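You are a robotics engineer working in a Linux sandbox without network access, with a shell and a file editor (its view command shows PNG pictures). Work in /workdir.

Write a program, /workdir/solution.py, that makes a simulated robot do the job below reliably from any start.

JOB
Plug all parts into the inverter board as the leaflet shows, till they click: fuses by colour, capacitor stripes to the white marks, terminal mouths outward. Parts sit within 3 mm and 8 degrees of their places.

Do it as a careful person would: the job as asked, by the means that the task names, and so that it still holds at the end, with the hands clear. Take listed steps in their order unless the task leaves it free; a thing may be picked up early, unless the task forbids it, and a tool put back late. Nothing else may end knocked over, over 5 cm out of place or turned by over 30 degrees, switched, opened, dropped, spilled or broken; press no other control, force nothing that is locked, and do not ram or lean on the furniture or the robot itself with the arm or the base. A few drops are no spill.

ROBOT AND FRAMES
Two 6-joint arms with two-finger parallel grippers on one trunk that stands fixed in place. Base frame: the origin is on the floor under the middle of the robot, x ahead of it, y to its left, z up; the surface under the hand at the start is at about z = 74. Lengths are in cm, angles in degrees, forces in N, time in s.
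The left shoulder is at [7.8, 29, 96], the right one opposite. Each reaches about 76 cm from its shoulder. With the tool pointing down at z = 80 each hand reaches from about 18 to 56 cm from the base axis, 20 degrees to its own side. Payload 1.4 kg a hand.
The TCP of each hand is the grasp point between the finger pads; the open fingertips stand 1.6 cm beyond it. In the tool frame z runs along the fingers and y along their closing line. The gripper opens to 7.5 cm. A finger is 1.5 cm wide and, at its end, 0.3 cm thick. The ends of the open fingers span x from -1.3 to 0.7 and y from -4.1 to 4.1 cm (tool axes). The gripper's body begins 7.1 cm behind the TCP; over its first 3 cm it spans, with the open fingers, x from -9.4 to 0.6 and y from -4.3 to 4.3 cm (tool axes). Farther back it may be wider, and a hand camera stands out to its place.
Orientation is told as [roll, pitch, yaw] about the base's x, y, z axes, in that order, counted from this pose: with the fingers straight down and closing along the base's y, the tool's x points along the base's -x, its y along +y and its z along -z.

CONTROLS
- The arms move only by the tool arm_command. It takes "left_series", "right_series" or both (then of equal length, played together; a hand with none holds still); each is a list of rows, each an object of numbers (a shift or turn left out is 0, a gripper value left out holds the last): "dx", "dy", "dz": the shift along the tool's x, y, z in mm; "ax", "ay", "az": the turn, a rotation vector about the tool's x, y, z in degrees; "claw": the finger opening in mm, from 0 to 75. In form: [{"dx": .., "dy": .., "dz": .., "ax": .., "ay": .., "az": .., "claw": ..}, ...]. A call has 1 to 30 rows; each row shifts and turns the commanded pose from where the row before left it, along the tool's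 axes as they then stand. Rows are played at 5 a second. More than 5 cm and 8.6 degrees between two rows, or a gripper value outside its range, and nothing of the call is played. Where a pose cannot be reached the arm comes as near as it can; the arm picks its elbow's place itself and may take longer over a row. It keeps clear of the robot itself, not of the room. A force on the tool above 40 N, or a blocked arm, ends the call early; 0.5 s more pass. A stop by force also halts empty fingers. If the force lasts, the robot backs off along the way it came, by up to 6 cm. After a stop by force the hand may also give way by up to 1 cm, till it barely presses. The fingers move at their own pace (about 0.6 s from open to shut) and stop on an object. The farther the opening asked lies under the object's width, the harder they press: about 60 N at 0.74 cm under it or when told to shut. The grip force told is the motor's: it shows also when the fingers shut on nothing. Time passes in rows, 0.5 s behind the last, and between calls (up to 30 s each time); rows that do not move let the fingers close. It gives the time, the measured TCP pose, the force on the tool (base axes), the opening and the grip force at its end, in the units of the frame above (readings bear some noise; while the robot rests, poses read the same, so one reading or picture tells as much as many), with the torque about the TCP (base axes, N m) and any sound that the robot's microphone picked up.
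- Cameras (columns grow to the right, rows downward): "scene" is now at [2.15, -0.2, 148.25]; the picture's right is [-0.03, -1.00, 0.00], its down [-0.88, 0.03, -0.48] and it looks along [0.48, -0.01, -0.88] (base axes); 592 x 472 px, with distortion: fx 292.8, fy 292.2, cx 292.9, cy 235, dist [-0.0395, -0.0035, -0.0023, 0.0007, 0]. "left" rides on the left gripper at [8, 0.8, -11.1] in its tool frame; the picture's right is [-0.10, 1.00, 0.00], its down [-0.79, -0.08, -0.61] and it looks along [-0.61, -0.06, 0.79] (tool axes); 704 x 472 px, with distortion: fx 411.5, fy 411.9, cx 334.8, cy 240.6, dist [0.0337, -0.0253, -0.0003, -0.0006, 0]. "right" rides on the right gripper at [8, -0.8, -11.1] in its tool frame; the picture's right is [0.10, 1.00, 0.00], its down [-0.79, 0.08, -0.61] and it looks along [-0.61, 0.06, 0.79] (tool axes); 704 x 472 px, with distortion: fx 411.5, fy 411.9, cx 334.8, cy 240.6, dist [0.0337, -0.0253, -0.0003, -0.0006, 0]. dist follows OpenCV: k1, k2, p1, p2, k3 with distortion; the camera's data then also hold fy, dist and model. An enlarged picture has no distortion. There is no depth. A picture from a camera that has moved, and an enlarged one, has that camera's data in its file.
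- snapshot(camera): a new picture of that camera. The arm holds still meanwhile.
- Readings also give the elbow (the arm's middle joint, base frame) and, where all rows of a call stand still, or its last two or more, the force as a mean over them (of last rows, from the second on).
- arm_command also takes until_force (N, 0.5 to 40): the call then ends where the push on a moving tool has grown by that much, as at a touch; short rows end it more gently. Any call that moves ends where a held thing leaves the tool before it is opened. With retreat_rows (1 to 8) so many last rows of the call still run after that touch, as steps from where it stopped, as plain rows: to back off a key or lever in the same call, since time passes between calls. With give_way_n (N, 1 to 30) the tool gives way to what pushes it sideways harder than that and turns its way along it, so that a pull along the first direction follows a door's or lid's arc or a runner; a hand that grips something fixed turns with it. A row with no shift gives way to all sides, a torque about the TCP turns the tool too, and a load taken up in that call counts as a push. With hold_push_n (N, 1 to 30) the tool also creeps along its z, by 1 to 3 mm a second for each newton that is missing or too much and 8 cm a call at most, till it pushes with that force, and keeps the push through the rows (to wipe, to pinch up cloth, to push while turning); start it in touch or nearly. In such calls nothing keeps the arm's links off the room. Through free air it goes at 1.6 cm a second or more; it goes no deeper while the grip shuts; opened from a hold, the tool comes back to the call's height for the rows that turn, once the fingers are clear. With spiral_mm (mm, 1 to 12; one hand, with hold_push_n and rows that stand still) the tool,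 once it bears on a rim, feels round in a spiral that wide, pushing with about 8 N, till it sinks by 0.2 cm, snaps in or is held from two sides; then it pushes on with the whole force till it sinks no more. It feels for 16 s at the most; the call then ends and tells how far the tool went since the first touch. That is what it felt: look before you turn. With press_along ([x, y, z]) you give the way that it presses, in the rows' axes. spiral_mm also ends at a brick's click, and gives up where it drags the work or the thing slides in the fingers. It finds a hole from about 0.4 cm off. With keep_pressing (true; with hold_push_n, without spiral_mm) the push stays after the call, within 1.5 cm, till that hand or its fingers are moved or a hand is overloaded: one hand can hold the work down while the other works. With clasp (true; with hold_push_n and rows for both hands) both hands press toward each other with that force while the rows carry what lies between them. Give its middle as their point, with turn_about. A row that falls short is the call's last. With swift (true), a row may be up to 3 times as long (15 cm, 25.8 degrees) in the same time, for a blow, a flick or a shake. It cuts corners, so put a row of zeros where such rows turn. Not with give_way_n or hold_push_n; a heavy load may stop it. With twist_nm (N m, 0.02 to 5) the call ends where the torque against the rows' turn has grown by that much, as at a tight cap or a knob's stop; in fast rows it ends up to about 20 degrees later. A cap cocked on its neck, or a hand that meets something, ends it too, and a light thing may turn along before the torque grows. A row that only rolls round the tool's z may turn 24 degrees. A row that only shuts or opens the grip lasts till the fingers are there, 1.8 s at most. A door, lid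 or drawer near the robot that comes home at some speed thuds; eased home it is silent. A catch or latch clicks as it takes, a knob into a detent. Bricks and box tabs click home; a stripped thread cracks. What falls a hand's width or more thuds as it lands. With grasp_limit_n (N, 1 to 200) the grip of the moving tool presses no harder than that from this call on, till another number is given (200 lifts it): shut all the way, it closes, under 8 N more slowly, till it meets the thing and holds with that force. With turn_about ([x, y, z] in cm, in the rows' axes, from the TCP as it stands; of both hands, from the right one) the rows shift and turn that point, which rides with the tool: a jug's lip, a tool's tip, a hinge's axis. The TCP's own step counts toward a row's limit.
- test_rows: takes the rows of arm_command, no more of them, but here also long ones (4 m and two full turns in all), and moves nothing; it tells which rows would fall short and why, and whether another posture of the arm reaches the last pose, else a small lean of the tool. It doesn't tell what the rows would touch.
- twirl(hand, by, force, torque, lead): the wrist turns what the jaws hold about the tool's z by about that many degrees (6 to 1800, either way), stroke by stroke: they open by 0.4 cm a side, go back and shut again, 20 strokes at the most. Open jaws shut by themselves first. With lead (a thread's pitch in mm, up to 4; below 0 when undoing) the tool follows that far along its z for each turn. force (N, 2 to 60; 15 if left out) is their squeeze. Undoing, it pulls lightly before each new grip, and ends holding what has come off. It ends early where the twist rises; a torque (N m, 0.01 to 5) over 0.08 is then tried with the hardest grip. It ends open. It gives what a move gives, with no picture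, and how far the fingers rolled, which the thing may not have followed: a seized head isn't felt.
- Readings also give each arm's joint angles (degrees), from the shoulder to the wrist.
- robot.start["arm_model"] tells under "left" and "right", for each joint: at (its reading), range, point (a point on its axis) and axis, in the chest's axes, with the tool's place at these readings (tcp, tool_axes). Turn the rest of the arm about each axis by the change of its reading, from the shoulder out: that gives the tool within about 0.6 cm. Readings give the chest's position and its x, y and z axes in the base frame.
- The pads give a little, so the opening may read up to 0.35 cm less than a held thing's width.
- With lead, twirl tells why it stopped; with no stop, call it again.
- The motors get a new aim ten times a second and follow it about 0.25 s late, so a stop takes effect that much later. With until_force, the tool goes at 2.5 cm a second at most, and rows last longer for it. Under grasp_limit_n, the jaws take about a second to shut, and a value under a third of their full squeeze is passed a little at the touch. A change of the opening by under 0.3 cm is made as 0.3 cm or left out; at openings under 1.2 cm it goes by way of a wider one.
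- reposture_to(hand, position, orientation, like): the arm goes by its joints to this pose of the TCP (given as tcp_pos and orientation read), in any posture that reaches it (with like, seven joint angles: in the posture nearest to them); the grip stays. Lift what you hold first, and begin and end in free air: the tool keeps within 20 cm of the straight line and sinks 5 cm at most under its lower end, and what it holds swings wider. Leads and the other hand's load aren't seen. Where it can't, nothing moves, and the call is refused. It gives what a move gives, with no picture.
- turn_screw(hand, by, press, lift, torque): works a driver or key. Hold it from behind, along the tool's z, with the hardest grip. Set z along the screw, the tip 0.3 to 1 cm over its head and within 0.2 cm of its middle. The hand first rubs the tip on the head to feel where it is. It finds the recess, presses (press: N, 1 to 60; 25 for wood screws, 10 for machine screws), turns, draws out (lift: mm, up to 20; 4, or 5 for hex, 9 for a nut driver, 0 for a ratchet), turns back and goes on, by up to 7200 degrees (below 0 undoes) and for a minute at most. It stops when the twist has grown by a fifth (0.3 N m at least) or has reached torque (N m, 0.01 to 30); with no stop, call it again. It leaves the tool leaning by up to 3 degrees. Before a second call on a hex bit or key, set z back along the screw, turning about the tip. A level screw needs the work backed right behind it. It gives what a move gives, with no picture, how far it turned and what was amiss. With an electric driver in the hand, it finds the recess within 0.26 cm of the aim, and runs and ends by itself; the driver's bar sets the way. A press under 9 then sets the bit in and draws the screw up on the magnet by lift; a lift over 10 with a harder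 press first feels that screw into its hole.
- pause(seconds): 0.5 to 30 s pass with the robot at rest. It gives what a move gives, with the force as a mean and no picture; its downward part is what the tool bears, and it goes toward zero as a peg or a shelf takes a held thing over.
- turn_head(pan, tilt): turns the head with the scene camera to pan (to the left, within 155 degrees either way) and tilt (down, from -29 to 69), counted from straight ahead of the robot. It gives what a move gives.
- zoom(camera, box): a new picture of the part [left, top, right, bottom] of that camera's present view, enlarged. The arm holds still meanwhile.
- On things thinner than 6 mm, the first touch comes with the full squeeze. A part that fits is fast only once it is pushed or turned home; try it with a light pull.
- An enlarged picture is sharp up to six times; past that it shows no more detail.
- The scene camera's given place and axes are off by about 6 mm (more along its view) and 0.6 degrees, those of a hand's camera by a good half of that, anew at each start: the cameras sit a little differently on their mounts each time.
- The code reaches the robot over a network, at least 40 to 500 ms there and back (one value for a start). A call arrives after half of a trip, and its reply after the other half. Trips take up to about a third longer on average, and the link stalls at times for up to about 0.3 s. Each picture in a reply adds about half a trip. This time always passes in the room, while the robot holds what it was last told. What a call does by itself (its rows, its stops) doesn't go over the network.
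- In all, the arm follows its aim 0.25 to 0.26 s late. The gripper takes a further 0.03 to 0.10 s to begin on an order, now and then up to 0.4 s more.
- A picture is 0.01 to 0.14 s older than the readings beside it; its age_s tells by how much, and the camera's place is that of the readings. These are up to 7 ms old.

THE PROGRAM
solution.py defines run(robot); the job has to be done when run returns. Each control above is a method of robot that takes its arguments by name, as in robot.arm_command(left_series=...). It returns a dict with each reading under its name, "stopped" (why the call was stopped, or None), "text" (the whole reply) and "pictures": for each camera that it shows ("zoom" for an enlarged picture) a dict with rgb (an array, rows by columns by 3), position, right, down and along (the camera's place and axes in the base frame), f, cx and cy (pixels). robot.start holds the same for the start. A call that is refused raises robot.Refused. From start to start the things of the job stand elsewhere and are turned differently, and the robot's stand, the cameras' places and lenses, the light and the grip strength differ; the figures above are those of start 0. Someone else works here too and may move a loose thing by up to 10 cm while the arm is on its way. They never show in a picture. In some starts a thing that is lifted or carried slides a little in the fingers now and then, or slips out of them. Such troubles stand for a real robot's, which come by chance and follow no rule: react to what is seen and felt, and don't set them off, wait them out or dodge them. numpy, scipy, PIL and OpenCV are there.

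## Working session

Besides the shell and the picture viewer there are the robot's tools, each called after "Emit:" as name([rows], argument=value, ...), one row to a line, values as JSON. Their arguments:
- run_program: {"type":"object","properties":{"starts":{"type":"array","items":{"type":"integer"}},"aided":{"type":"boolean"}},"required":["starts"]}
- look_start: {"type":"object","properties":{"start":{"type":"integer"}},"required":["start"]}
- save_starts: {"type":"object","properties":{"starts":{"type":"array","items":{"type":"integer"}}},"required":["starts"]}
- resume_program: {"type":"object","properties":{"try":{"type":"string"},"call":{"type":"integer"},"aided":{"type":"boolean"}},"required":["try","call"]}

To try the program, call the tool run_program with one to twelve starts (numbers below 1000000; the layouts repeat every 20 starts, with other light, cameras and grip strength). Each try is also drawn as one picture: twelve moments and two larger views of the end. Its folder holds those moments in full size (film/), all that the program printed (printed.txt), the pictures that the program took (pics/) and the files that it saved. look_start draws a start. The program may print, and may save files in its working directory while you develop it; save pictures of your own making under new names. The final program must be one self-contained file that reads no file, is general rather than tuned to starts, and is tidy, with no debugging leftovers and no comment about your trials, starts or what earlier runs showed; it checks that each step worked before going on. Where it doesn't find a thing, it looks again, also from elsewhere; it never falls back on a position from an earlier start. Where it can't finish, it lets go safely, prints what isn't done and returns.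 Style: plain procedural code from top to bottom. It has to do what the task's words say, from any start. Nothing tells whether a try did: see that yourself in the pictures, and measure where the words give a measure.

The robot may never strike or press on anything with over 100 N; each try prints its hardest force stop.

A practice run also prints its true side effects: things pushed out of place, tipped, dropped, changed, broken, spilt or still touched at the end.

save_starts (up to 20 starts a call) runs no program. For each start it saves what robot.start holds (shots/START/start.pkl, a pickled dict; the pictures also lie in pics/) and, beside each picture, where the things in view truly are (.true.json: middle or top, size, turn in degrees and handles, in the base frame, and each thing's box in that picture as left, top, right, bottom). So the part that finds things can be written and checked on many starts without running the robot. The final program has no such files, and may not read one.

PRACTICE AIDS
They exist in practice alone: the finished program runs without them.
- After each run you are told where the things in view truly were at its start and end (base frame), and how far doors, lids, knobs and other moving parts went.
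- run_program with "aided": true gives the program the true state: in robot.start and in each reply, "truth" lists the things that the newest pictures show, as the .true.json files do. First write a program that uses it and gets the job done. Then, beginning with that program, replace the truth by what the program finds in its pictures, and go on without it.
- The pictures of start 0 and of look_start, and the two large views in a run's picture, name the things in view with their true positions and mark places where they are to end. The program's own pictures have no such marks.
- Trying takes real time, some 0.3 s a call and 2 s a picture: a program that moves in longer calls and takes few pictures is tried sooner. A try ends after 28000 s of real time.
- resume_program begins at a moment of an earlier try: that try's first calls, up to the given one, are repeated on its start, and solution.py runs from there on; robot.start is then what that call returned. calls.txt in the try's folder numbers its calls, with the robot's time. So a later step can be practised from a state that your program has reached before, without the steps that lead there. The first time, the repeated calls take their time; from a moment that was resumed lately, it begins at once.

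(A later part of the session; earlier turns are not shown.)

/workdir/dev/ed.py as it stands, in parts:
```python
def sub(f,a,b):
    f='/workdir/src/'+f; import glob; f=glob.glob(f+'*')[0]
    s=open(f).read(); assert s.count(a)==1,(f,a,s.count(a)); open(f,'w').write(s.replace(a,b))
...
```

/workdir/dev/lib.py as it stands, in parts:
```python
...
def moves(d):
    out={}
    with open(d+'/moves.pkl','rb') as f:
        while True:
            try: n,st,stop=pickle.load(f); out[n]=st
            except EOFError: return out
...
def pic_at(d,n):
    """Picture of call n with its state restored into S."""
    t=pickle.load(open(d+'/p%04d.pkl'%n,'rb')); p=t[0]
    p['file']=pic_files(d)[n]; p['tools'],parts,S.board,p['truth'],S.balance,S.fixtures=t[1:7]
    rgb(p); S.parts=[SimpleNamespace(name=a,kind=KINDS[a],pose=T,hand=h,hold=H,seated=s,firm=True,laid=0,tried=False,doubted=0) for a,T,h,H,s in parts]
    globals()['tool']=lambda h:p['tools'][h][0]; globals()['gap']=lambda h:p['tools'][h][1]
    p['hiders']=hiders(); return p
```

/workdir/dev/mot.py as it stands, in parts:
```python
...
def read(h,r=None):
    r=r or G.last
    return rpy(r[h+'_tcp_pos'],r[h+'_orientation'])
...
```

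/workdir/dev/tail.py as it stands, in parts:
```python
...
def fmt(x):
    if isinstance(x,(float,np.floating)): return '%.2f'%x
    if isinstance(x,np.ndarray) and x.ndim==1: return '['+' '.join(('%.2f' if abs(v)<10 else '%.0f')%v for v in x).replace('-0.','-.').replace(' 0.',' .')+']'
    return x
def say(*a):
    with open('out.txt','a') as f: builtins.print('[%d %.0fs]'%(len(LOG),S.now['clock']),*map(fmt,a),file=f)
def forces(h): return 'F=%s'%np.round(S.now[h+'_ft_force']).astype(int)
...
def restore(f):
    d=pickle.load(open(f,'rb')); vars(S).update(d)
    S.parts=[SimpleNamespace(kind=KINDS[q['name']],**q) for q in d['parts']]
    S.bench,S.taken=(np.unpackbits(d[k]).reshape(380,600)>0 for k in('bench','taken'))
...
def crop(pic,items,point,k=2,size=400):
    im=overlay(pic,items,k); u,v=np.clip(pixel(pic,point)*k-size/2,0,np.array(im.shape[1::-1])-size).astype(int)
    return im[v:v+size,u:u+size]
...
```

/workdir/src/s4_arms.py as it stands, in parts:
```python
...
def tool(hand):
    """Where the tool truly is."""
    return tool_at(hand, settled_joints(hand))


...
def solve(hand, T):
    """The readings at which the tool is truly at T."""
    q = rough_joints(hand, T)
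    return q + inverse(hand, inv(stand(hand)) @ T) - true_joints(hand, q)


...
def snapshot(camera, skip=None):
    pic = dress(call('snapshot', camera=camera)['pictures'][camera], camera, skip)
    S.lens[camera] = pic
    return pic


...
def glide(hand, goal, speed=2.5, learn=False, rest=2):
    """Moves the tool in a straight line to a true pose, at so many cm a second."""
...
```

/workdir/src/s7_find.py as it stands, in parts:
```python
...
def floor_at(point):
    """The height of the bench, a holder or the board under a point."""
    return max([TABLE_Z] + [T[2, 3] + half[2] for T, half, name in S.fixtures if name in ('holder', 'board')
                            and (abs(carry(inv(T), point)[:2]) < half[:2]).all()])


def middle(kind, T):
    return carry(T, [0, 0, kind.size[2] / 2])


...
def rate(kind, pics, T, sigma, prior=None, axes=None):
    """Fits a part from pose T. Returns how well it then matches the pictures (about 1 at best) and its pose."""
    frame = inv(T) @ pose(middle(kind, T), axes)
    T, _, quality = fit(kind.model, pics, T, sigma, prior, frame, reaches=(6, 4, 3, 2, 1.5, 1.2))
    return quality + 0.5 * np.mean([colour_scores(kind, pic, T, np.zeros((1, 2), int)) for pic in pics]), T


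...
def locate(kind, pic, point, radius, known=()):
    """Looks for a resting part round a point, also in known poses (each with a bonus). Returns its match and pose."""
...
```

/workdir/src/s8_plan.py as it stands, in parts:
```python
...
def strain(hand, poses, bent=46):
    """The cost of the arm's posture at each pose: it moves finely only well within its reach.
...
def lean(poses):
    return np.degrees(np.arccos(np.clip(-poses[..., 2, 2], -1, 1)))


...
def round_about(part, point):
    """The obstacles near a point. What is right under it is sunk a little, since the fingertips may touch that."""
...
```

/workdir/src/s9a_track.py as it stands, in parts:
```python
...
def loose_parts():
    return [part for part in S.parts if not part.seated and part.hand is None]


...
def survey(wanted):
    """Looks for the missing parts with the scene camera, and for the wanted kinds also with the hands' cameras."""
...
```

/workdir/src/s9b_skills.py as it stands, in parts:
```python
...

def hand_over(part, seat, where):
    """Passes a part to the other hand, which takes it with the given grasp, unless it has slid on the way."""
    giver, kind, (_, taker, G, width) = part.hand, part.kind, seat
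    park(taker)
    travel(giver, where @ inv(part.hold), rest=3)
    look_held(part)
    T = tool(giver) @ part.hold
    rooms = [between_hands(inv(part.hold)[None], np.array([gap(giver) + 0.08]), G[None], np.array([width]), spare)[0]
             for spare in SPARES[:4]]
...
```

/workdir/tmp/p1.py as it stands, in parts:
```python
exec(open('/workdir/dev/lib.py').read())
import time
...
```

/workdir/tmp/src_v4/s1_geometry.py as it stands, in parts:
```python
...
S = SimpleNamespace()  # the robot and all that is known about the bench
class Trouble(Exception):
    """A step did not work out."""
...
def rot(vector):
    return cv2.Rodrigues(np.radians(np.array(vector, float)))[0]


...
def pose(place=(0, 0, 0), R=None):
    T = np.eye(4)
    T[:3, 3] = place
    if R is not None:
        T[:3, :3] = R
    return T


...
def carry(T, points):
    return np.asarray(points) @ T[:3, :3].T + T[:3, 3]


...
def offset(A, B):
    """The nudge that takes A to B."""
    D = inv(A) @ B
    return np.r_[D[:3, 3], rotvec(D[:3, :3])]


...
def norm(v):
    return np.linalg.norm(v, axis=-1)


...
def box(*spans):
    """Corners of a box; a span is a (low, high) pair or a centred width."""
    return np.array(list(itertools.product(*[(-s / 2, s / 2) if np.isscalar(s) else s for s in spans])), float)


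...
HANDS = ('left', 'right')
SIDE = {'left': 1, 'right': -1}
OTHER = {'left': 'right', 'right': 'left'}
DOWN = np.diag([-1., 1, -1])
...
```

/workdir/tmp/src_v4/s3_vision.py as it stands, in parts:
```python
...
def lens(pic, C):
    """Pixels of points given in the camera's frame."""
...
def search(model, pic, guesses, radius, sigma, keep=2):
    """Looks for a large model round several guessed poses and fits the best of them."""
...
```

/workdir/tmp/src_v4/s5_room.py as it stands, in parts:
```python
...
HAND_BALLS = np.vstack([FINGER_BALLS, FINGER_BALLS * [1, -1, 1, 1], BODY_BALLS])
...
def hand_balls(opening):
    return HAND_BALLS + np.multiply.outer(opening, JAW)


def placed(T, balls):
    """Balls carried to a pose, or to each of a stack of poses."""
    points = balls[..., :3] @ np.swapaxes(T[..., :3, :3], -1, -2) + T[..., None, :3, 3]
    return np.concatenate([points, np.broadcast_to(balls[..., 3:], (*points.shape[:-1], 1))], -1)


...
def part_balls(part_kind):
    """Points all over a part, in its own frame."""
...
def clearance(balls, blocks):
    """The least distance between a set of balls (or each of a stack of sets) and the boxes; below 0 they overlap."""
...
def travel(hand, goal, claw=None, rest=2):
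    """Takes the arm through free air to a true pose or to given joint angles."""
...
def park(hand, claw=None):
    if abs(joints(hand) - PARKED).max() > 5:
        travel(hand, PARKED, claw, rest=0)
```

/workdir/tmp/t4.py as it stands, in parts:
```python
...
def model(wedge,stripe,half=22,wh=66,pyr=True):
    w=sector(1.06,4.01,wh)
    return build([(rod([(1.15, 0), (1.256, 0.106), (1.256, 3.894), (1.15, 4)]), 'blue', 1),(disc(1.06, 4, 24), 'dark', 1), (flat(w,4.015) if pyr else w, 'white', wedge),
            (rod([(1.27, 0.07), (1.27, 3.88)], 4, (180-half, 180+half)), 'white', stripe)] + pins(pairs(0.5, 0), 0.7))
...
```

```bash
cd /workdir && cat > tmp/e3.py <<'E'
import sys; sys.path.insert(0,'/workdir/dev')
from ed import *
s=open('/workdir/src/s8_plan.py').read()
s+='''

def plan_drag(part):
    """How shut fingers can draw a resting part into the open: the hand, its pose on the part's top and the shift."""
    kind, centre = part.kind, middle(part.kind, part.pose)
    hand, blocks = 'left' if centre[1] > 0 else 'right', round_about(part, centre)
    things = [b for b in blocks if b[0][2, 3] + b[1][2] > floor_at(centre) + 0.1] + [S.stand]
    shifts = np.array([rot([0, 0, angle]) @ [7, 0, 0] for angle in range(0, 360, 15)])
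    rooms = [clearance(placed(np.array([pose(shift * share) @ part.pose for share in (0.4, 0.7, 1)]), part_balls(kind)),
                       things).min() for shift in shifts]
    outlying = abs(norm((centre + shifts)[:, :2] - [6, 30 * SIDE[hand]]) - 36) + np.maximum(30 - (centre + shifts)[:, 0], 0)
    shift = shifts[(outlying - 5 * np.minimum(rooms, 1.5)).argmin()]
    angles = box(range(-90, 91, 10), range(0, -71, -5), range(-180, 180, 15))
    poses = np.tile(np.eye(4), (len(angles), 1, 1))
    poses[:, :3, :3] = Rotation.from_euler('ZYZ', angles, degrees=True).as_matrix() @ DOWN
    balls = placed(poses, hand_balls(0)[HAND_BALLS[:, 2] > 1.2])[..., :3]
    top = [*centre[:2], carry(part.pose, kind.model.corners)[:, 2].max()]
    poses[:, :3, 3] = top - balls[np.arange(len(poses)), balls[..., 2].argmin(1)]
    path = [poses, pose(shift) @ poses, pose([0, 0, 3]) @ poses]
    cost = np.max([strain(hand, P, 57) for P in path], axis=0) + (lean(poses) / 30) ** 2
    for k in np.argsort(cost)[:min(np.isfinite(cost).sum(), 400)]:
        if clearance(placed(np.array([P[k] for P in path]), hand_balls(0)), blocks).min() > 1.1:
            return hand, poses[k], shift
    raise Trouble('the %s is out of reach' % part.name)
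'''
open('/workdir/src/s8_plan.py','w').write(s)
sub('s9b','def hand_over(part, seat, where):','''def drag(part):
    """Draws a part that the fingers cannot get round to a better place, bearing lightly on its top."""
    hand, T, shift = plan_drag(part)
    say('  DRAG', part.name, hand, 'lean', lean(T), 'q', solve(hand, T), 'shift', shift)  #dev
    park(OTHER[hand])
    travel(hand, pose([0, 0, 3]) @ T, claw=0)
    part.pose = None
    for step in ([0, 0, -1.5], shift + [0, 0, -1.5], shift + [0, 0, 3]):
        glide(hand, pose(step) @ T)
        say('    dragging', offset(pose(T[:3, 3]), pose(tool(hand)[:3, 3]))[:3], forces(hand))  #dev


def hand_over(part, seat, where):''')
E
python3 tmp/e3.py; cat > dev/x9.py <<'E'
def load(d,ck,n):
    restore('/workdir/runs/%s/c%04d.pkl'%(d,ck)); S.popped=False
    for p in S.parts: p.tried=getattr(p,'tried',False); p.doubted=0
    with open('/workdir/runs/%s/moves.pkl'%d,'rb') as f:
        while True:
            k,st,_=pickle.load(f)
            if k>n: break
            S.aim={h:st[h][1] for h in HANDS}
def tr(name):
    return [np.array(t['centre']+[t['yaw'],t['tilt']]) for t in getattr(S,'truth',[]) if name in t['name']]
def run(robot):
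    S.robot,S.now=robot,robot.start; load('023_start7',298,298); S.lens['scene']=snapshot('scene')
    for name in ('heat sink','relay','driver','green fuse','heat sink'):
        part=max((p for p in loose_parts() if p.name==name),key=lambda p:p.pose[0,3]); before=middle(part.kind,part.pose)
        try: drag(part)
        except Trouble as t: print(t)
        survey({name}); print(name,fmt(before),fmt(middle(part.kind,part.pose)),fmt(part.pose[2,:3]))
    print(*[l for l in open('out.txt') if 'DRAG' in l or 'dragging' in l or 'text' in l])
E
ls runs/023_start7/c029*; python3 build.py dev/tail.py dev/x9.py
```

```text
runs/023_start7/c0298.pkl
```

Emit:
resume_program(try="023_start7", call=298, aided=true)

```text
start 7: the program ran to its end; ended at 866 s after 73 calls; force stops 0; side effects: none; picture: runs/030_start7/film.png
truly, at the start (base frame, cm): smoothing capacitor middle [53.9, 29.7, 75.2], turned -98.0 degrees; smoothing capacitor middle [32.0, 6.5, 75.2], turned 97.0 degrees; smoothing capacitor middle [50.8, 15.6, 77.0], turned -90.0 degrees; heat sink middle [76.1, -26.1, 75.2], turned 137.0 degrees; drive transformer middle [35.6, -4.7, 75.5], turned 130.0 degrees; ring choke middle [54.9, 36.8, 74.8], turned 54.0 degrees; changeover relay middle [62.5, 4.1, 75.0], turned -37.0 degrees; changeover relay middle [39.3, -30.6, 76.6], turned -100.0 degrees; blade fuse middle [28.1, 24.4, 74.4], turned -166.0 degrees; blade fuse middle [30.0, 16.9, 74.4], turned -9.0 degrees; blade fuse middle [36.4, 15.6, 75.9], turned -90.0 degrees; driver module middle [57.6, -14.3, 74.9], turned 81.0 degrees; terminal plug middle [46.4, -31.9, 75.9], turned -100.0 degrees; terminal plug middle [32.2, -29.3, 75.9], turned -100.0 degrees;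 parts holder middle [47.2, 19.0, 74.7], turned -90.0 degrees; parts holder middle [43.5, -27.9, 74.7], turned -100.0 degrees
truly, at the end (base frame, cm): smoothing capacitor middle [52.7, 5.5, 77.9], turned -90.0 degrees; smoothing capacitor middle [52.7, 0.7, 77.9], turned -90.0 degrees; smoothing capacitor middle [52.7, -4.2, 77.9], turned -90.0 degrees; heat sink middle [75.6, -26.0, 75.2], turned 140.0 degrees; drive transformer middle [47.3, 5.0, 77.4], turned -90.0 degrees; ring choke middle [47.3, -0.9, 77.6], turned -90.0 degrees; changeover relay middle [63.1, 3.9, 75.0], turned -37.0 degrees; changeover relay middle [39.3, -30.6, 76.6], turned -100.0 degrees; blade fuse middle [28.1, 24.4, 74.4], turned -166.0 degrees; blade fuse middle [31.0, 9.7, 74.4], turned -9.0 degrees; blade fuse middle [36.4, 15.6, 75.9], turned -90.0 degrees; driver module middle [59.0, -14.4, 74.6], turned 82.0 degrees; terminal plug middle [46.4, -31.9, 75.9], turned -100.0 degrees; terminal plug middle [32.2, -29.3, 75.9], turned -100.0 degrees; multimeter middle [33.5, 51.5, 75.1], turned -90.0 degrees; tray middle [39.5, 39.0, 75.1], turned -90.0 degrees
heat sink [76 -25 75] [76 -25 75] [0.00 1.00 .00]
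relay [62 4.64 75] [62 4.43 75] [0.01 1.00 -.01]
driver [57 -14 75] [59 -14 75] [-.00 1.00 -.01]
green fuse [29 17 74] [30 9.89 74] [-.00 1.00 .06]
heat sink [76 -25 75] [75 -25 75] [0.00 1.00 .00]
[1 698s]   DRAG heat sink right lean 55.00 q [3.58 77 51 1.41 76 -99] shift [-7.00 .00 .00]
 [3 708s]     dragging [0.54 .05 -.29] F=[-12  -1   5]
 [4 714s]     dragging [-7.20 -.05 -2.18] F=[ 8 -1 -5]
 [5 718s]     dragging [-7.02 .04 2.69] F=[ 6  1 -3]
 [17 723s]   DRAG relay left lean 30.00 q [19 67 58 27 80 103] shift [1.81 6.76 .00]
 [20 750s]     dragging [0.44 -.41 -.08] F=[-2  0  5]
 [21 754s]     dragging [1.87 6.77 -1.40] F=[-8  0  2]
 [22 758s]     dragging [1.68 6.72 2.37] F=[-1  0 -2]
 [34 763s]   DRAG driver right lean 25.00 q [14 54 82 24 95 104] shift [6.06 -3.50 .00]
 [36 783s]     dragging [0.76 .37 -.16] F=[-3  0  6]
 [37 788s]     dragging [6.21 -3.31 -1.23] F=[-12   0   3]
 [38 791s]     dragging [6.01 -3.41 2.57] F=[ 0  0 -3]
 [46 796s]   DRAG green fuse left lean 0.00 q [22 23 132 25 90 84] shift [-.00 -7.00 .00]
 [48 812s]     dragging [-.31 .18 -.15] F=[-2  4 22]
 [49 816s]     dragging [0.55 -7.01 -.08] F=[-3  6 15]
 [50 819s]     dragging [0.06 -6.96 3.06] F=[-1  2 -2]
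 [57 823s]   DRAG heat sink right lean 55.00 q [3.63 77 52 .77 76 -99] shift [-7.00 .00 .00]
 [59 837s]     dragging [0.49 .14 -.30] F=[-11   0   5]
 [60 843s]     dragging [-7.21 -.07 -2.19] F=[ 6 -1 -5]
 [61 847s]     dragging [-7.06 .09 2.59] F=[ 7  1 -4]
```

```bash
cd /workdir && export OMP_NUM_THREADS=1; cp src/s8_plan.py tmp/s8_drag.py; cp src/s9b_skills.py tmp/s9b_drag.py; python3 - <<'E'
import re
for f,n in (('src/s8_plan.py','plan_drag'),('src/s9b_skills.py','drag')):
    s=open(f).read(); m=re.search(r'\n\n\ndef %s\(.*?(?=\n\n\n|\n\Z)'%n,s,re.S); open(f,'w').write(s[:m.start()]+s[m.end():])
E
tail -5 src/s8_plan.py; sed -n '/^def heat_sink_shape/,/^def /p' src/s2_models.py; cat > tmp/t8.py <<'E'
exec(open('/workdir/dev/lib.py').read())
ims=[]
for n in (300,310):
    p=pic_at('runs/023_start7',n); part=[q for q in S.parts if q.name=='heat sink'][0]; k=part.kind; K=part.pose
    s,T=locate(k,p,middle(k,K),2,[(K,.08)]); print(n,round(s,2),middle(k,K),middle(k,T),T[2,:3],p['pose'][:3,3])
    s2,T2=rate(k,[p],K,[.5,.5,.3,3,3,6]); print('   direct',s2,middle(k,T2))
    ims+=[crop(p,[(k.model,X)],middle(k,T),k=3,size=480) for X in (K,T,T2)]
cv2.imwrite('tmp/m.png',np.vstack([np.hstack(ims[:3]),np.hstack(ims[3:6])]))
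E
rm -f tmp/m.png; python3 tmp/t8.py
```

```text
                and clearance(placed(T @ G, hand_balls(width + 2 * SPARE)), round_about(part, middle(kind, T))) > 0.15:
            found.append((0.3 * cost[k] + plan_pick(part, T, seats)[0], T))
    if not found:
        raise Trouble('no place to lay the %s down' % part.name)
    return min(found, key=lambda f: f[0])[1]
def heat_sink_shape():
    fins = [(box(0.18, 2.36, (0.48, 3.38)) + [0.5525 * k, 0, 0], 'grey', 1 if abs(k) == 4 else 0.5)
            for k in range(-4, 5)]
    return [(box(4.6, 2.36, (0, 0.48)), 'grey', 1)] + fins + pins(pairs(1.6, 0), 0.8)


def transformer_shape():
300 0.59 [ 75.85 -24.94  75.17] [ 75.34 -25.61  75.16] [ 0.01  1.   -0.02] [ 58.97 -33.68  78.75]
   direct 0.5270050981503274 [ 76.17 -24.99  75.09]
310 0.58 [ 75.34 -25.61  75.16] [ 77.31 -25.64  75.11] [-0.01  1.   -0.  ] [ 57.82 -20.49  78.41]
   direct 0.39015128374817687 [ 75.42 -25.65  75.12]
```

View /workdir/tmp/m.png

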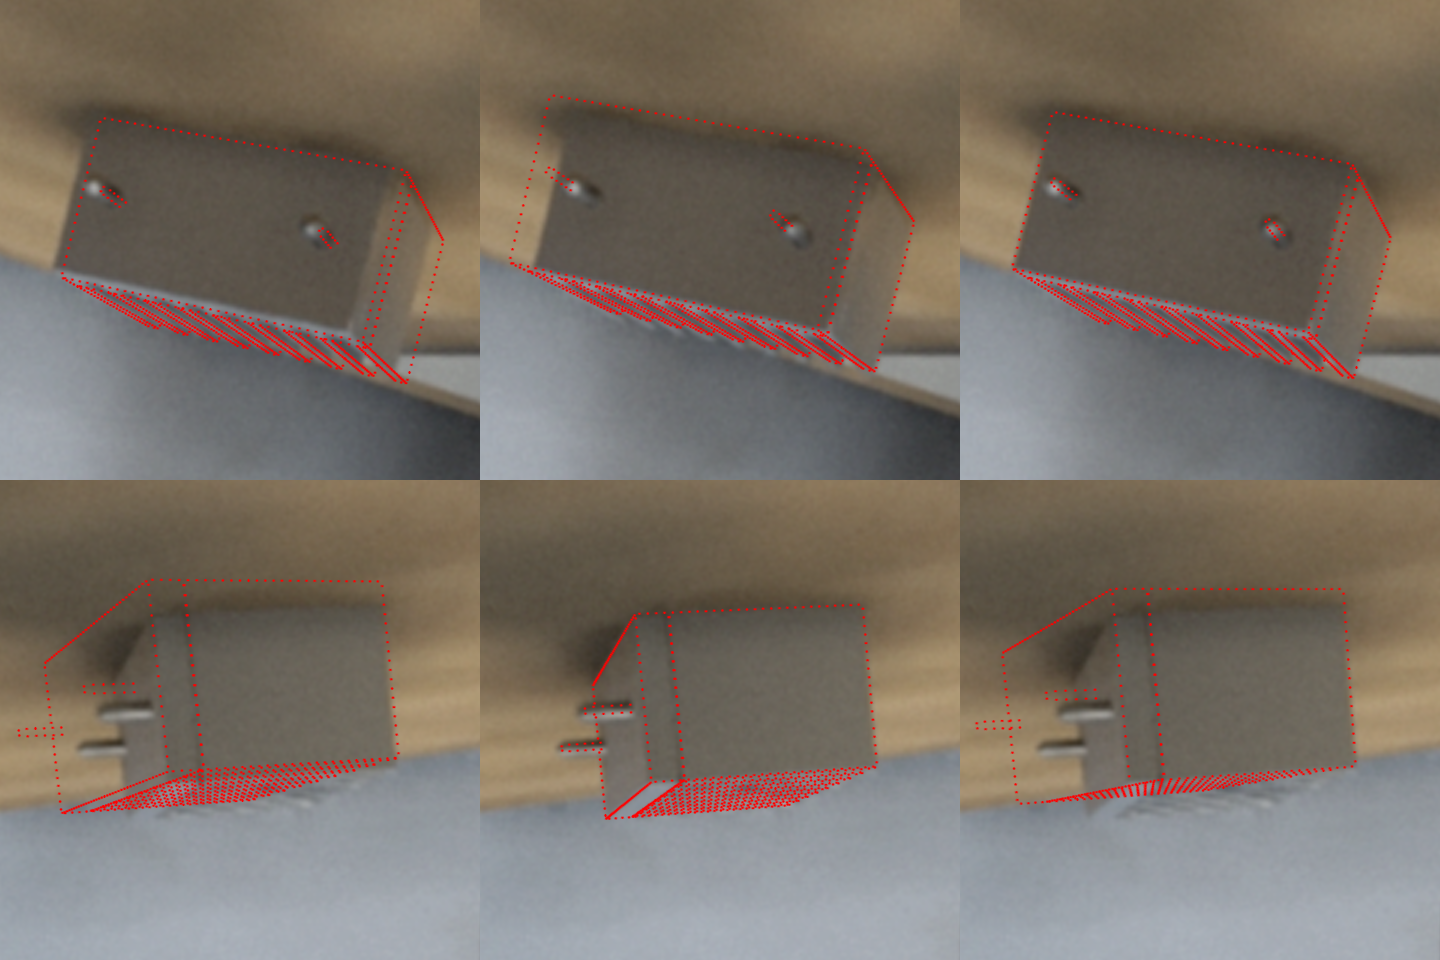

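```bash
cd /workdir && wc -l src/*.py && ls runs | tail -5 && cat build.py
```

```text
   148 src/s1_geometry.py
   225 src/s2_models.py
   199 src/s3_vision.py
   280 src/s4_arms.py
   190 src/s5_room.py
   114 src/s6_setup.py
   236 src/s7_find.py
   273 src/s8_plan.py
   184 src/s9a_track.py
   409 src/s9b_skills.py
  2258 total
028_start10
028_start13
028_start6
029_start13
030_start7
import sys,glob,re
src=''.join(open(f).read() for f in sorted(glob.glob('/workdir/src/s*.py')))
if len(sys.argv)==1: src=''.join(l for l in src.splitlines(True) if not l.rstrip().endswith('#dev'))
for f in sys.argv[1:]: src+=open(f).read()
open('/workdir/solution.py','w').write(src); compile(src,'solution.py','exec')
```

```bash
cd /workdir && cat src/s7_find.py
```

```text
# ---------------------------------------------------------------- recognising parts

def colours_at(pic, points):
    points = points[in_frame(pic, points)]
    u, v = np.rint(pixel(pic, points[~hidden(points, pic['pose'][:3, 3], pic['hiders'])])).astype(int).T
    return pic['rgb'][v, u]


def balance(pics):
    """Sets a camera's white balance on the wood before and behind the board."""
    strips = carry(S.board, box(np.arange(-12, 12, 0.5), (-14, -13, -12, -11, 15, 16, 17), (TABLE_Z - BOARD_Z,)))
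    wood = np.median(np.vstack([colours_at(pic, strips) for pic in pics] + [WOOD]), axis=0)
    S.balance[pics[0]['camera']] = WOOD / np.float32(wood)


def likeness(pic):
    """How well each pixel matches each colour, from 0 to 1 (colours by rows by columns)."""
    if 'like' not in pic:
        rgb = cv2.GaussianBlur(pic['rgb'].astype(np.float32), (0, 0), 0.8) * S.balance[pic['camera']] / 255
        hue, saturation, value = cv2.split(cv2.cvtColor(rgb, cv2.COLOR_RGB2HSV))
        channels = ((hue + 60) % 360 - 60, 6), (saturation, 0.09), (value, 0.15)
        if pic['camera'] != 'scene':  # a part's colours stay vivid in the shade of the fingers
            np.maximum(value, 0.6 * (saturation > 0.68) * (value > 0.12), out=value)
        pic['like'] = np.array([np.clip(1 - np.max([np.maximum(low - x, x - high) / soft for (x, soft), (low, high)
                                                    in zip(channels, ranges)], axis=0), 0, 1)
                                for ranges in SHADES.values()])
        pic['like'][1][(pic['rgb'][..., 0] > 248) & (rgb[..., 2] > 1.03 * rgb[..., 1]) & (saturation < 0.4)] = 1  # glare
        pic['bare'] = pic['like'][:2].max(0)
    return pic['like']


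def colour_scores(kind, pic, T, shifts):
    """How well the part's colours lie on the picture's and end at its outline, for each shift in pixels."""
    skin = seen_skin(kind.model, pic, T)
    if len(skin) < 8:
        return np.zeros(len(shifts))
    skin = skin[::len(skin) // 160 + 1]
    like, colours = likeness(pic).reshape(len(COLOURS), -1), skin[:, 6].astype(int)
    i = shifted_pixels(pic, pixel(pic, carry(T, skin[:, :3])), shifts)
    shaded = (skin[:, 3:6] @ T[2, :3] < 0.5) | ('held' in pic)
    mirrors = (colours == COLOURS.index('grey')) & ('held' in pic)
    inside = np.maximum(like[colours[:, None], i], 0.7 * shaded[:, None] * (1 - pic['bare'].ravel()[i] * ~mirrors[:, None]))
    weight = skin[:, 7] * np.where(shaded, 0.5, 1)
    w, t, h = kind.size
    hull = cv2.convexHull(pixel(pic, carry(T, box(w + 0.4, t + 0.4, (-0.2, h + 0.2)))).astype(np.float32))[:, 0]
    rim = np.vstack([hull + (np.roll(hull, 1, 0) - hull) * share for share in np.arange(0.1, 1, 0.2)])
    i = shifted_pixels(pic, rim, shifts)
    clutter = 0.8 * (1 - pic['bare'].ravel()[i]) * ('held' not in pic)
    spill = np.maximum(like[COLOURS.index(kind.colour), i], clutter).mean(0)
    return weight @ inside / weight.sum() - 0.7 * spill


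def floor_at(point):
    """The height of the bench, a holder or the board under a point."""
    return max([TABLE_Z] + [T[2, 3] + half[2] for T, half, name in S.fixtures if name in ('holder', 'board')
                            and (abs(carry(inv(T), point)[:2]) < half[:2]).all()])


def middle(kind, T):
    return carry(T, [0, 0, kind.size[2] / 2])


def resting_poses(kind, floor):
    """The poses in which a part can rest on a floor at the origin, each with a bonus for how likely it is."""
    ups = [(0, 0, 0), (180, 0, 0), (90, 0, 0), (0, -90, 0)] + [(-90, 0, 0), (0, 90, 0)] * (kind.ways == 1)
    ups = [turn(*up) for up in ups]
    if kind is KINDS['capacitor']:
        ups += [turn(y=-90) @ turn(z=roll) for roll in (45, 135, 225, 315)]
    for up in ups:
        stuck = up[2, 2] > 0.9 and abs(floor - FOAM_Z) < 0.1
        T = up @ pose([0, 0, -kind.size[2] / 2])
        height = floor + (kind.size[2] / 2 if stuck else -carry(T, kind.model.corners)[:, 2].min())
        likely = stuck or up[2, kind.flat] > 0.9 or kind is KINDS['capacitor'] and abs(up[2, 2]) < 0.1
        halved = abs(up[2, 2]) > 0.9 and kind.flat == 1
        for yaw in np.arange(-90, 90 if halved else 270, 15):
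            yield pose([0, 0, height], S.board[:3, :3] @ rot([0, 0, yaw])) @ T, 0.04 if likely else -0.06


def rate(kind, pics, T, sigma, prior=None, axes=None):
    """Fits a part from pose T. Returns how well it then matches the pictures (about 1 at best) and its pose."""
    frame = inv(T) @ pose(middle(kind, T), axes)
    T, _, quality = fit(kind.model, pics, T, sigma, prior, frame, reaches=(6, 4, 3, 2, 1.5, 1.2))
    return quality + 0.5 * np.mean([colour_scores(kind, pic, T, np.zeros((1, 2), int)) for pic in pics]), T


def unlikely(kind, pic, T):
    """A penalty for a pose in which a part would be sunk into what it rests on, hang above it or be mostly hidden."""
    body = placed(T, part_balls(kind)[:27])
    sunk = -clearance(body, S.fixtures)
    hanging = carry(T, kind.model.corners)[:, 2].min() - floor_at(middle(kind, T))
    unseen = hidden((body[:, :3] + middle(kind, T)) / 2, pic['pose'][:3, 3], pic['hiders']).mean()
    return 0.5 * np.clip(sunk - 0.3, 0, 1) + 0.3 * np.clip(hanging - 0.5, 0, 1) + np.clip(unseen - 0.5, 0, 1)


def leaning_poses(kind, T):
    """Poses like T in which a part leans with one end on something."""
    centre = middle(kind, T)
    for axis, angle in itertools.product(np.argsort(abs(T[2, :3]))[:2], (-28, 28)):
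        leaning = pose(centre, rot(angle * T[:3, axis])) @ pose(-centre) @ T
        corners = carry(leaning, kind.model.corners)
        foot = corners[corners[:, 2].argmin()]
        yield pose([0, 0, floor_at(foot) - foot[2]]) @ leaning, -0.06


def locate(kind, pic, point, radius, known=()):
    """Looks for a resting part round a point, also in known poses (each with a bonus). Returns its match and pose."""
    scale = pic['f'] / norm(pic['pose'][:3, 3] - point)
    step = max(2, round(0.25 * scale))
    shifts, uv = shift_grid(radius * scale, step), pixel(pic, point)

    def slid(T, shift):
        return pose(ground(pic, uv + shift, middle(kind, T)[2]) - middle(kind, T)) @ T

    def best_fits(*guesses):
        found, fits = [], []
        for T, bonus in itertools.chain(*guesses):
            T = slid(T, 0)
            scores = colour_scores(kind, pic, T, shifts)
            if scores.max() > 0.15:
                scores += edge_scores(kind.model, pic, T, shifts, step / 2)
                T = slid(T, shifts[scores.argmax()])
                found.append((scores.max() + bonus - unlikely(kind, pic, T), bonus, T))
        for _, bonus, T in sorted(found, key=lambda f: -f[0])[:5]:
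            score, T = rate(kind, [pic], T, [0.6, 0.6, 0.15, 6, 6, 12])
            fits.append((score + bonus - unlikely(kind, pic, T), T))
        return fits

    floors = {round(floor_at(ground(pic, uv, z) + shift), 1) for z in (75, 77) for shift in box(3, 3, (0,))}
    fits = best_fits(known, *[resting_poses(kind, floor) for floor in floors])
    if known and all(score < 0.8 for score, _ in fits):
        fits += best_fits(*[leaning_poses(kind, T) for _, T in fits])
    return max([(0, None)] + fits, key=lambda f: f[0])


# ---------------------------------------------------------------- surveying the bench
# The plan is a view from above, with x along its rows and y along its columns.

PLAN_STEP = 0.2
PLAN = box(np.arange(12, 88, PLAN_STEP), np.arange(-54, 66, PLAN_STEP), (75.,)).reshape(380, 600, 3)


def plan_of(pics, layer):
    """One layer of each picture, laid together on the plan; not a number where no picture reaches."""
    plan = np.full(PLAN.shape[:2], np.nan, np.float32)
    for pic in pics:
        likeness(pic)
        seen = in_frame(pic, PLAN, 6) & ((PLAN - pic['pose'][:3, 3]) @ pic['pose'][:3, 2] > 5)
        plan[seen] = cv2.remap(layer(pic), pixel(pic, PLAN).astype(np.float32), None, cv2.INTER_LINEAR)[seen]
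    return plan


def shaped(mask, operation, size):
    brush = cv2.getStructuringElement(cv2.MORPH_ELLIPSE, (int(size / PLAN_STEP) | 1,) * 2)
    return cv2.morphologyEx(mask.astype(np.uint8), operation, brush) > 0


def patches(mask, least):
    """The plan's points of each patch of at least so many square cm, the largest first."""
    _, labels, stats, _ = cv2.connectedComponentsWithStats(mask.astype(np.uint8))
    return [PLAN[labels == k] for k in np.argsort(-stats[:, 4]) if k and stats[k, 4] * PLAN_STEP ** 2 > least]


def covered(points):
    """The part of the plan that lies within the outline of these points."""
    cells = np.rint((points[:, :2] - PLAN[0, 0, :2])[:, ::-1] / PLAN_STEP).astype(np.int32)
    return cv2.fillConvexPoly(np.zeros(PLAN.shape[:2], np.uint8), cv2.convexHull(cells), 1) > 0


def shadow(solid, margin=0.):
    """The part of the plan that a box covers, seen from the scene camera."""
    T, half, _ = solid
    rays = carry(T, box(*(2 * (half + [margin, margin, 0])))) - S.lens['scene']['pose'][:3, 3]
    return covered(S.lens['scene']['pose'][:3, 3] + rays * (PLAN[0, 0, 2] - S.lens['scene']['pose'][2, 3]) / rays[:, 2:])


def rectangle(points, z):
    """The pose and the sides of the smallest rectangle round the points; its y is the longer side."""
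    place, sides, angle = cv2.minAreaRect(points[:, :2].astype(np.float32))
    return pose([*place, z], rot([0, 0, angle + 90 * (sides[0] > sides[1])])), sorted(sides)


def map_fixtures(pics):
    """Makes obstacles of the bench, the robot's stand, the board, the holders, the leaflet and other large things."""
    bare = plan_of(pics, lambda pic: pic['bare']) > 0.5
    foam = plan_of(pics, lambda pic: pic['like'][1]) > 0.5
    S.fixtures = [block(np.eye(4), (0, 200), 400, (0, TABLE_Z), name='bench'), S.stand,
                  block(S.board, 30.4, 17.8, (-2.2, -0.9), name='base'),
                  block(S.board, 27, 16, (-2.2, 0), name='board')]
    S.fixtures += [block(S.board @ pose([x, 0, 0]), 1.5, 14, (-1, 0.3), name='clamp') for x in (-13.95, 13.95)]
    S.fixtures += [block(S.board @ pose([x, y, 0]), *SOCKETS[name.split()[-1]], (0, z), name='socket')
                   for name, (x, y, z) in itertools.chain(*STEPS) if z]
    for points in patches(shaped(foam, cv2.MORPH_CLOSE, 2), 150):
        T = fit(FOAM, pics, rectangle(points, FOAM_Z)[0], [1, 1, 0.02, 0.1, 0.1, 3], reaches=(6, 5, 4, 3, 2, 1.5))[0]
        S.fixtures.append(block(T, 12.4, 28, (-1.4, 0), name='holder'))
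    lit = plan_of([S.lens['scene']], lambda pic: pic['bare'] * pic['rgb'][..., 0]) * S.balance['scene'][0] > 125
    S.bench = covered(np.vstack(patches(shaped(lit, cv2.MORPH_OPEN, 0.6), 120)))
    S.taken = shadow(S.fixtures[2], 0.15) | shadow(S.fixtures[3])
    large = shaped(shaped(S.bench & ~bare & ~S.taken, cv2.MORPH_CLOSE, 0.6), cv2.MORPH_OPEN, 5.2)
    for points in patches(large, 38):
        outline = cv2.convexHull(points[:, :2].astype(np.float32))[:, 0]
        if outline[:, 0].min() > S.board[0, 3] + 10 and abs(outline[:, 1].mean() - S.board[1, 3]) < 25:
            add_leaflet(outline)
        else:
            T, sides = rectangle(points, TABLE_Z)
            S.fixtures += [block(T, *sides, (0, 2.4), name='thing')] * (sides[1] < 30)
        S.taken |= shaped(covered(points), cv2.MORPH_DILATE, 1)


def add_leaflet(outline):
    """The leaflet stands on that edge of its patch which faces the robot."""
    ends = np.roll(outline, 1, 0)
    k = ((norm(ends - outline)) * ((outline + ends)[:, 0] / 2 < outline[:, 0].min() + 8)).argmax()
    along = unit(ends[k] - outline[k]) * np.sign(ends[k, 1] - outline[k, 1])
    foot = pose([*outline[k], TABLE_Z], np.c_[[along[1], -along[0], 0], [*along, 0], [0, 0, 1]])
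    x, y, _ = carry(inv(foot), np.c_[outline, outline[:, 0]]).T
    S.fixtures.append(block(foot @ pose([0.8, 0, 0]) @ turn(y=10), (0, 14), (y[x < 4].min(), y[x < 4].max()), (0, 29),
                            name='leaflet'))


def spots(pics):
    """Points of the plan where something small lies: neither wood nor foam, or a change on the board."""
    thing = plan_of(pics, lambda pic: np.maximum(1 - pic['bare'], norm(edge_field(pic, 0.5)).reshape(pic['bare'].shape)))
    thing *= S.bench & ~S.taken & ~(shadow(S.stand, 0.5) if pics[0]['camera'] == 'scene' else S.taken)
    strength = cv2.GaussianBlur(np.nan_to_num(thing), (0, 0), 0.8 / PLAN_STEP)
    peaks = (strength > 0.45) & (strength == cv2.dilate(strength, np.ones((11, 11))))
    return PLAN[peaks][np.argsort(-strength[peaks])]


def likely_kinds(pic, point):
    """The names of the kinds whose colours show round a point."""
    patch = point + box(*[np.linspace(-1.5, 1.5, 15)] * 2, (0,))
    u, v = np.rint(pixel(pic, patch[in_frame(pic, patch)])).astype(int).T
    shares = likeness(pic)[:, v, u].sum(1) / len(patch)
    return [name for name, kind in KINDS.items() if shares[COLOURS.index(kind.colour)] > 0.045]
```

```bash
cd /workdir && cat src/s9a_track.py
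```

```text
# ---------------------------------------------------------------- keeping track of the loose parts

def loose_parts():
    return [part for part in S.parts if not part.seated and part.hand is None]


def missing():
    return {part.name for part in loose_parts() if part.pose is None}


def unclaimed(point, distance):
    return all(norm((middle(part.kind, part.pose) - point)[:2]) > distance
               for part in loose_parts() if part.pose is not None)


def matches_at(pic, point, names, radius):
    """(match, pose, name) for each kind round a point; less where a close look has not found that kind."""
    matches = []
    for name in sorted(names):
        score, T = locate(KINDS[name], pic, point, radius)
        if T is not None:
            doubts = sum(n == name and norm(p - middle(KINDS[name], T)) < 2 for n, p in S.refuted)
            matches.append((score - 0.12 * doubts, T, name))
    return matches


def adopt(matches, least):
    """Gives the best matches to the parts that are missing."""
    for score, T, name in sorted(matches, key=lambda m: -m[0]):
        if score > least and name in missing() and unclaimed(middle(KINDS[name], T), 1.6):
            next(part for part in loose_parts() if part.name == name and part.pose is None).pose = T
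            say('  found', name, score, middle(KINDS[name], T), 'up', T[2, :3], 'yaw', yaw_of(T))  #dev


def scene_tiles():
    for hand in HANDS:
        park(hand)
    snapshot('scene')
    return [zoom('scene', np.array([x, y, 75]), 2.8) for x in (32, 62) for y in (27, -22)]


def matches_on_board(pic):
    points = carry(S.board, box(np.arange(-14, 15, 3.5), np.arange(-8.75, 9, 3.5), (1,)))
    return [match for point in points if in_frame(pic, point)
            for match in matches_at(pic, point, missing() & set(likely_kinds(pic, point)), 2.5)]


def matches_from_hand(point):
    """Looks down on the place round a point with the camera of a free hand."""
    for hand in sorted(HANDS, key=lambda h: -SIDE[h] * point[1]):
        views = [] if held_by(hand) else viewpoints(hand, point, (27, 34))
        if len(views):
            park(OTHER[hand])
            travel(hand, min(views, key=lambda q: (tool_at(hand, q) @ mount(hand))[2, 2]), claw=7.5)
            pic = snapshot(hand)
            return matches_on_board(pic) + [
                match for spot in spots([pic]) if unclaimed(spot, 2)
                for match in matches_at(pic, spot, missing() & set(likely_kinds(pic, spot)), 2)]
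    return []


def gone(part, pic):
    """Whether the picture shows bare wood or foam where the part was known to lie."""
    points = carry(part.pose, seen_skin(part.kind.model, pic, part.pose)[:, :3])
    u, v = np.rint(pixel(pic, points[in_frame(pic, points)])).astype(int).T
    return len(u) > 8 and pic['bare'][v, u].mean() > 0.6


def survey(wanted):
    """Looks for the missing parts with the scene camera, and for the wanted kinds also with the hands' cameras."""
    tiles, matches = scene_tiles(), []
    map_fixtures(tiles)

    def tile_of(point):
        return min(tiles, key=lambda pic: abs(pixel(pic, point) / pic['rgb'].shape[1::-1] - 0.5).max())

    for part in loose_parts():
        if part.pose is not None and gone(part, tile_of(part.pose[:3, 3])):
            say('  gone', part.name)  #dev
            part.pose = None
    for point in spots(tiles):
        names = missing() & set(likely_kinds(tile_of(point), point))
        if names and unclaimed(point, 1.8):
            matches += matches_at(zoom('scene', point, 6), point, names, 1.8)
    adopt(matches, 0.65)
    if missing():
        say('  missing', missing())  #dev
        matches += matches_on_board(zoom('scene', S.board[:3, 3], 4))
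        adopt(matches, 0.65)
    S.fixtures.append(UNKNOWN)
    for x, y in ((24, 0), (24, -28), (24, 28), (42, 0), (54, -26), (54, 26), (56, 0)):
        if missing() & wanted:
            with suppress(Trouble):
                matches += matches_from_hand(np.array([x, y, TABLE_Z]))
            adopt(matches, 0.65)
    S.fixtures.pop()
    adopt(matches, 0.5)
    say('  survey done; missing', missing())  #dev


def examine(part, hand):
    """Takes a close look at a resting part. Returns whether it lies much as it was known to."""
    known, kind, point = part.pose, part.kind, middle(part.kind, part.pose)
    pic = snapshot(hand)
    score, T = locate(kind, pic, point, 2, [(known, 0.08 + 0.06 * max(part.doubted - 1, 0))])
    if T is not None: show('examine', pic, [(kind.model, T)], middle(kind, T)); say('  examine', part.name, score, offset(known, T))  #dev
    others = {p.name for p in loose_parts()} & set(likely_kinds(pic, point)) - {part.name}
    if score < 0.42 or score < 0.7 and any(match > score + 0.05 and norm(middle(KINDS[name], P) - middle(kind, T)) < 1.5
                                           for match, P, name in matches_at(pic, point, others, 2)):
        S.refuted.append((part.name, point))
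        part.pose = None
        raise Trouble('the %s is not where it was' % part.name)
    part.pose, part.doubted = T, (part.doubted + 1) * (norm(offset(known, T)[3:]) > 16)
    return not part.doubted


# ---------------------------------------------------------------- keeping track of a held part
# 'hold' is the part's pose in the tool frame; 'firm' tells that a picture has confirmed it.

def squared(kind, hold):
    """The pose that a part takes when the fingers close on it: centred between them and flat against them."""
    across = hold[1, :3].copy()
    if kind is KINDS['capacitor'] and abs(across[2]) < 0.7:
        across[2] = 0
    else:
        across *= abs(across) == abs(across).max()
    swing = np.cross(hold[:3, :3] @ unit(across), [0, 1, 0])
    centre = middle(kind, hold)
    return pose(centre * [1, 0, 1], rot(np.degrees(swing / np.sinc(np.arcsin(norm(swing)) / np.pi)))) @ pose(-centre) @ hold


def other_ways(kind):
    """Turns of a part about its own axis that are easily mistaken for each other."""
    angles = range(30, 360, 30) if kind is KINDS['capacitor'] else [180] * (kind.ways == 1)
    return [turn(z=angle) for angle in angles]


def spotted(kind, pic, guesses, radius, keep):
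    """The best few of the guessed poses, each shifted by up to so many cm to where the picture shows the part."""
    scale = pic['f'] / norm(pic['pose'][:3, 3] - middle(kind, guesses[0]))
    step = max(2, round(0.12 * scale))
    shifts, found = shift_grid(radius * scale, step), []
    for T in guesses:
        scores = colour_scores(kind, pic, T, shifts) + edge_scores(kind.model, pic, T, shifts, step / 2)
        found.append((scores.max(), swung(pic, T, shifts[scores.argmax()])))
    return [T for _, T in sorted(found, key=lambda f: -f[0])[:keep]]


def check_grip(part):
    if gap(part.hand) < 0.35:
        part.hand = part.pose = None
        raise Trouble('the %s has slipped out' % part.name)


def look_held(part, pics=None):
    """Finds how a part lies in the fingers: as it was believed to, unless it has clearly slid or is turned."""
    check_grip(part)
    kind, A, known = part.kind, tool(part.hand), squared(part.kind, part.hold)
    fresh_view = pics is None or len(pics) > 1
    pics = [dict(pic, hiders=hiders(part), held=True) for pic in pics or [snapshot(part.hand)]]
    roll, centre = 8 * (kind is KINDS['capacitor']), middle(kind, known)
    inertia = 0.055 if len(pics) == 1 else 0.015

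    def refit(T, shift, tilt):
        sigma = np.array([shift, 0.07, shift, 0.6, tilt, 0.6]) + np.r_[0, 0, 0, roll * abs(known[:3, 2])]
        score, T = rate(kind, pics, A @ squared(kind, inv(A) @ T), sigma, axes=A[:3, :3])
        hold, seen = inv(A) @ T, np.array([len(seen_edges(kind.model, pic, T)) for pic in pics])
        surprise = (norm(middle(kind, hold) - centre) / 0.2) ** 2 + (norm(hold[:3, 2] - known[:3, 2]) / 0.045) ** 2
        turned = norm(hold[:3, 0] - known[:3, 0]) > 0.5
        return score * np.mean(seen / (seen + 15)) - inertia * np.log1p(surprise) - 0.04 * turned, score, T

    tilts = [A @ pose(centre, rot([0, tilt, 0])) @ pose(-centre) @ known for tilt in (0, -7, 7, -15, 15, -25, 25)]
    fits = [refit(tilts[0], 0.12, 1.2)]
    fits += [refit(T, 0.3, 3) for pic in pics for T in spotted(kind, pic, tilts[:1], 0.5, 1) + spotted(kind, pic, tilts, 1.1, 3)]
    say('  held', part.name, 'gap', gap(part.hand), *[np.array(f[:2]) for f in fits])  #dev
    best = max(fits, key=lambda f: f[0])
    if fresh_view and other_ways(kind):
        ways = spotted(kind, pics[0], [best[2] @ way for way in other_ways(kind)], 0.2, 2)
        best = max([best] + [refit(T, 0.12, 1.2) for T in ways], key=lambda f: f[0])
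    say('     moved', best[1], offset(part.hold, inv(A) @ best[2]))  #dev
    part.hold, part.firm = inv(A) @ best[2], best[1] > 0.38
    for pic in pics: show('held' if pic is pics[0] else 'side', pic, [(kind.model, best[2])], middle(kind, best[2]))  #dev
```

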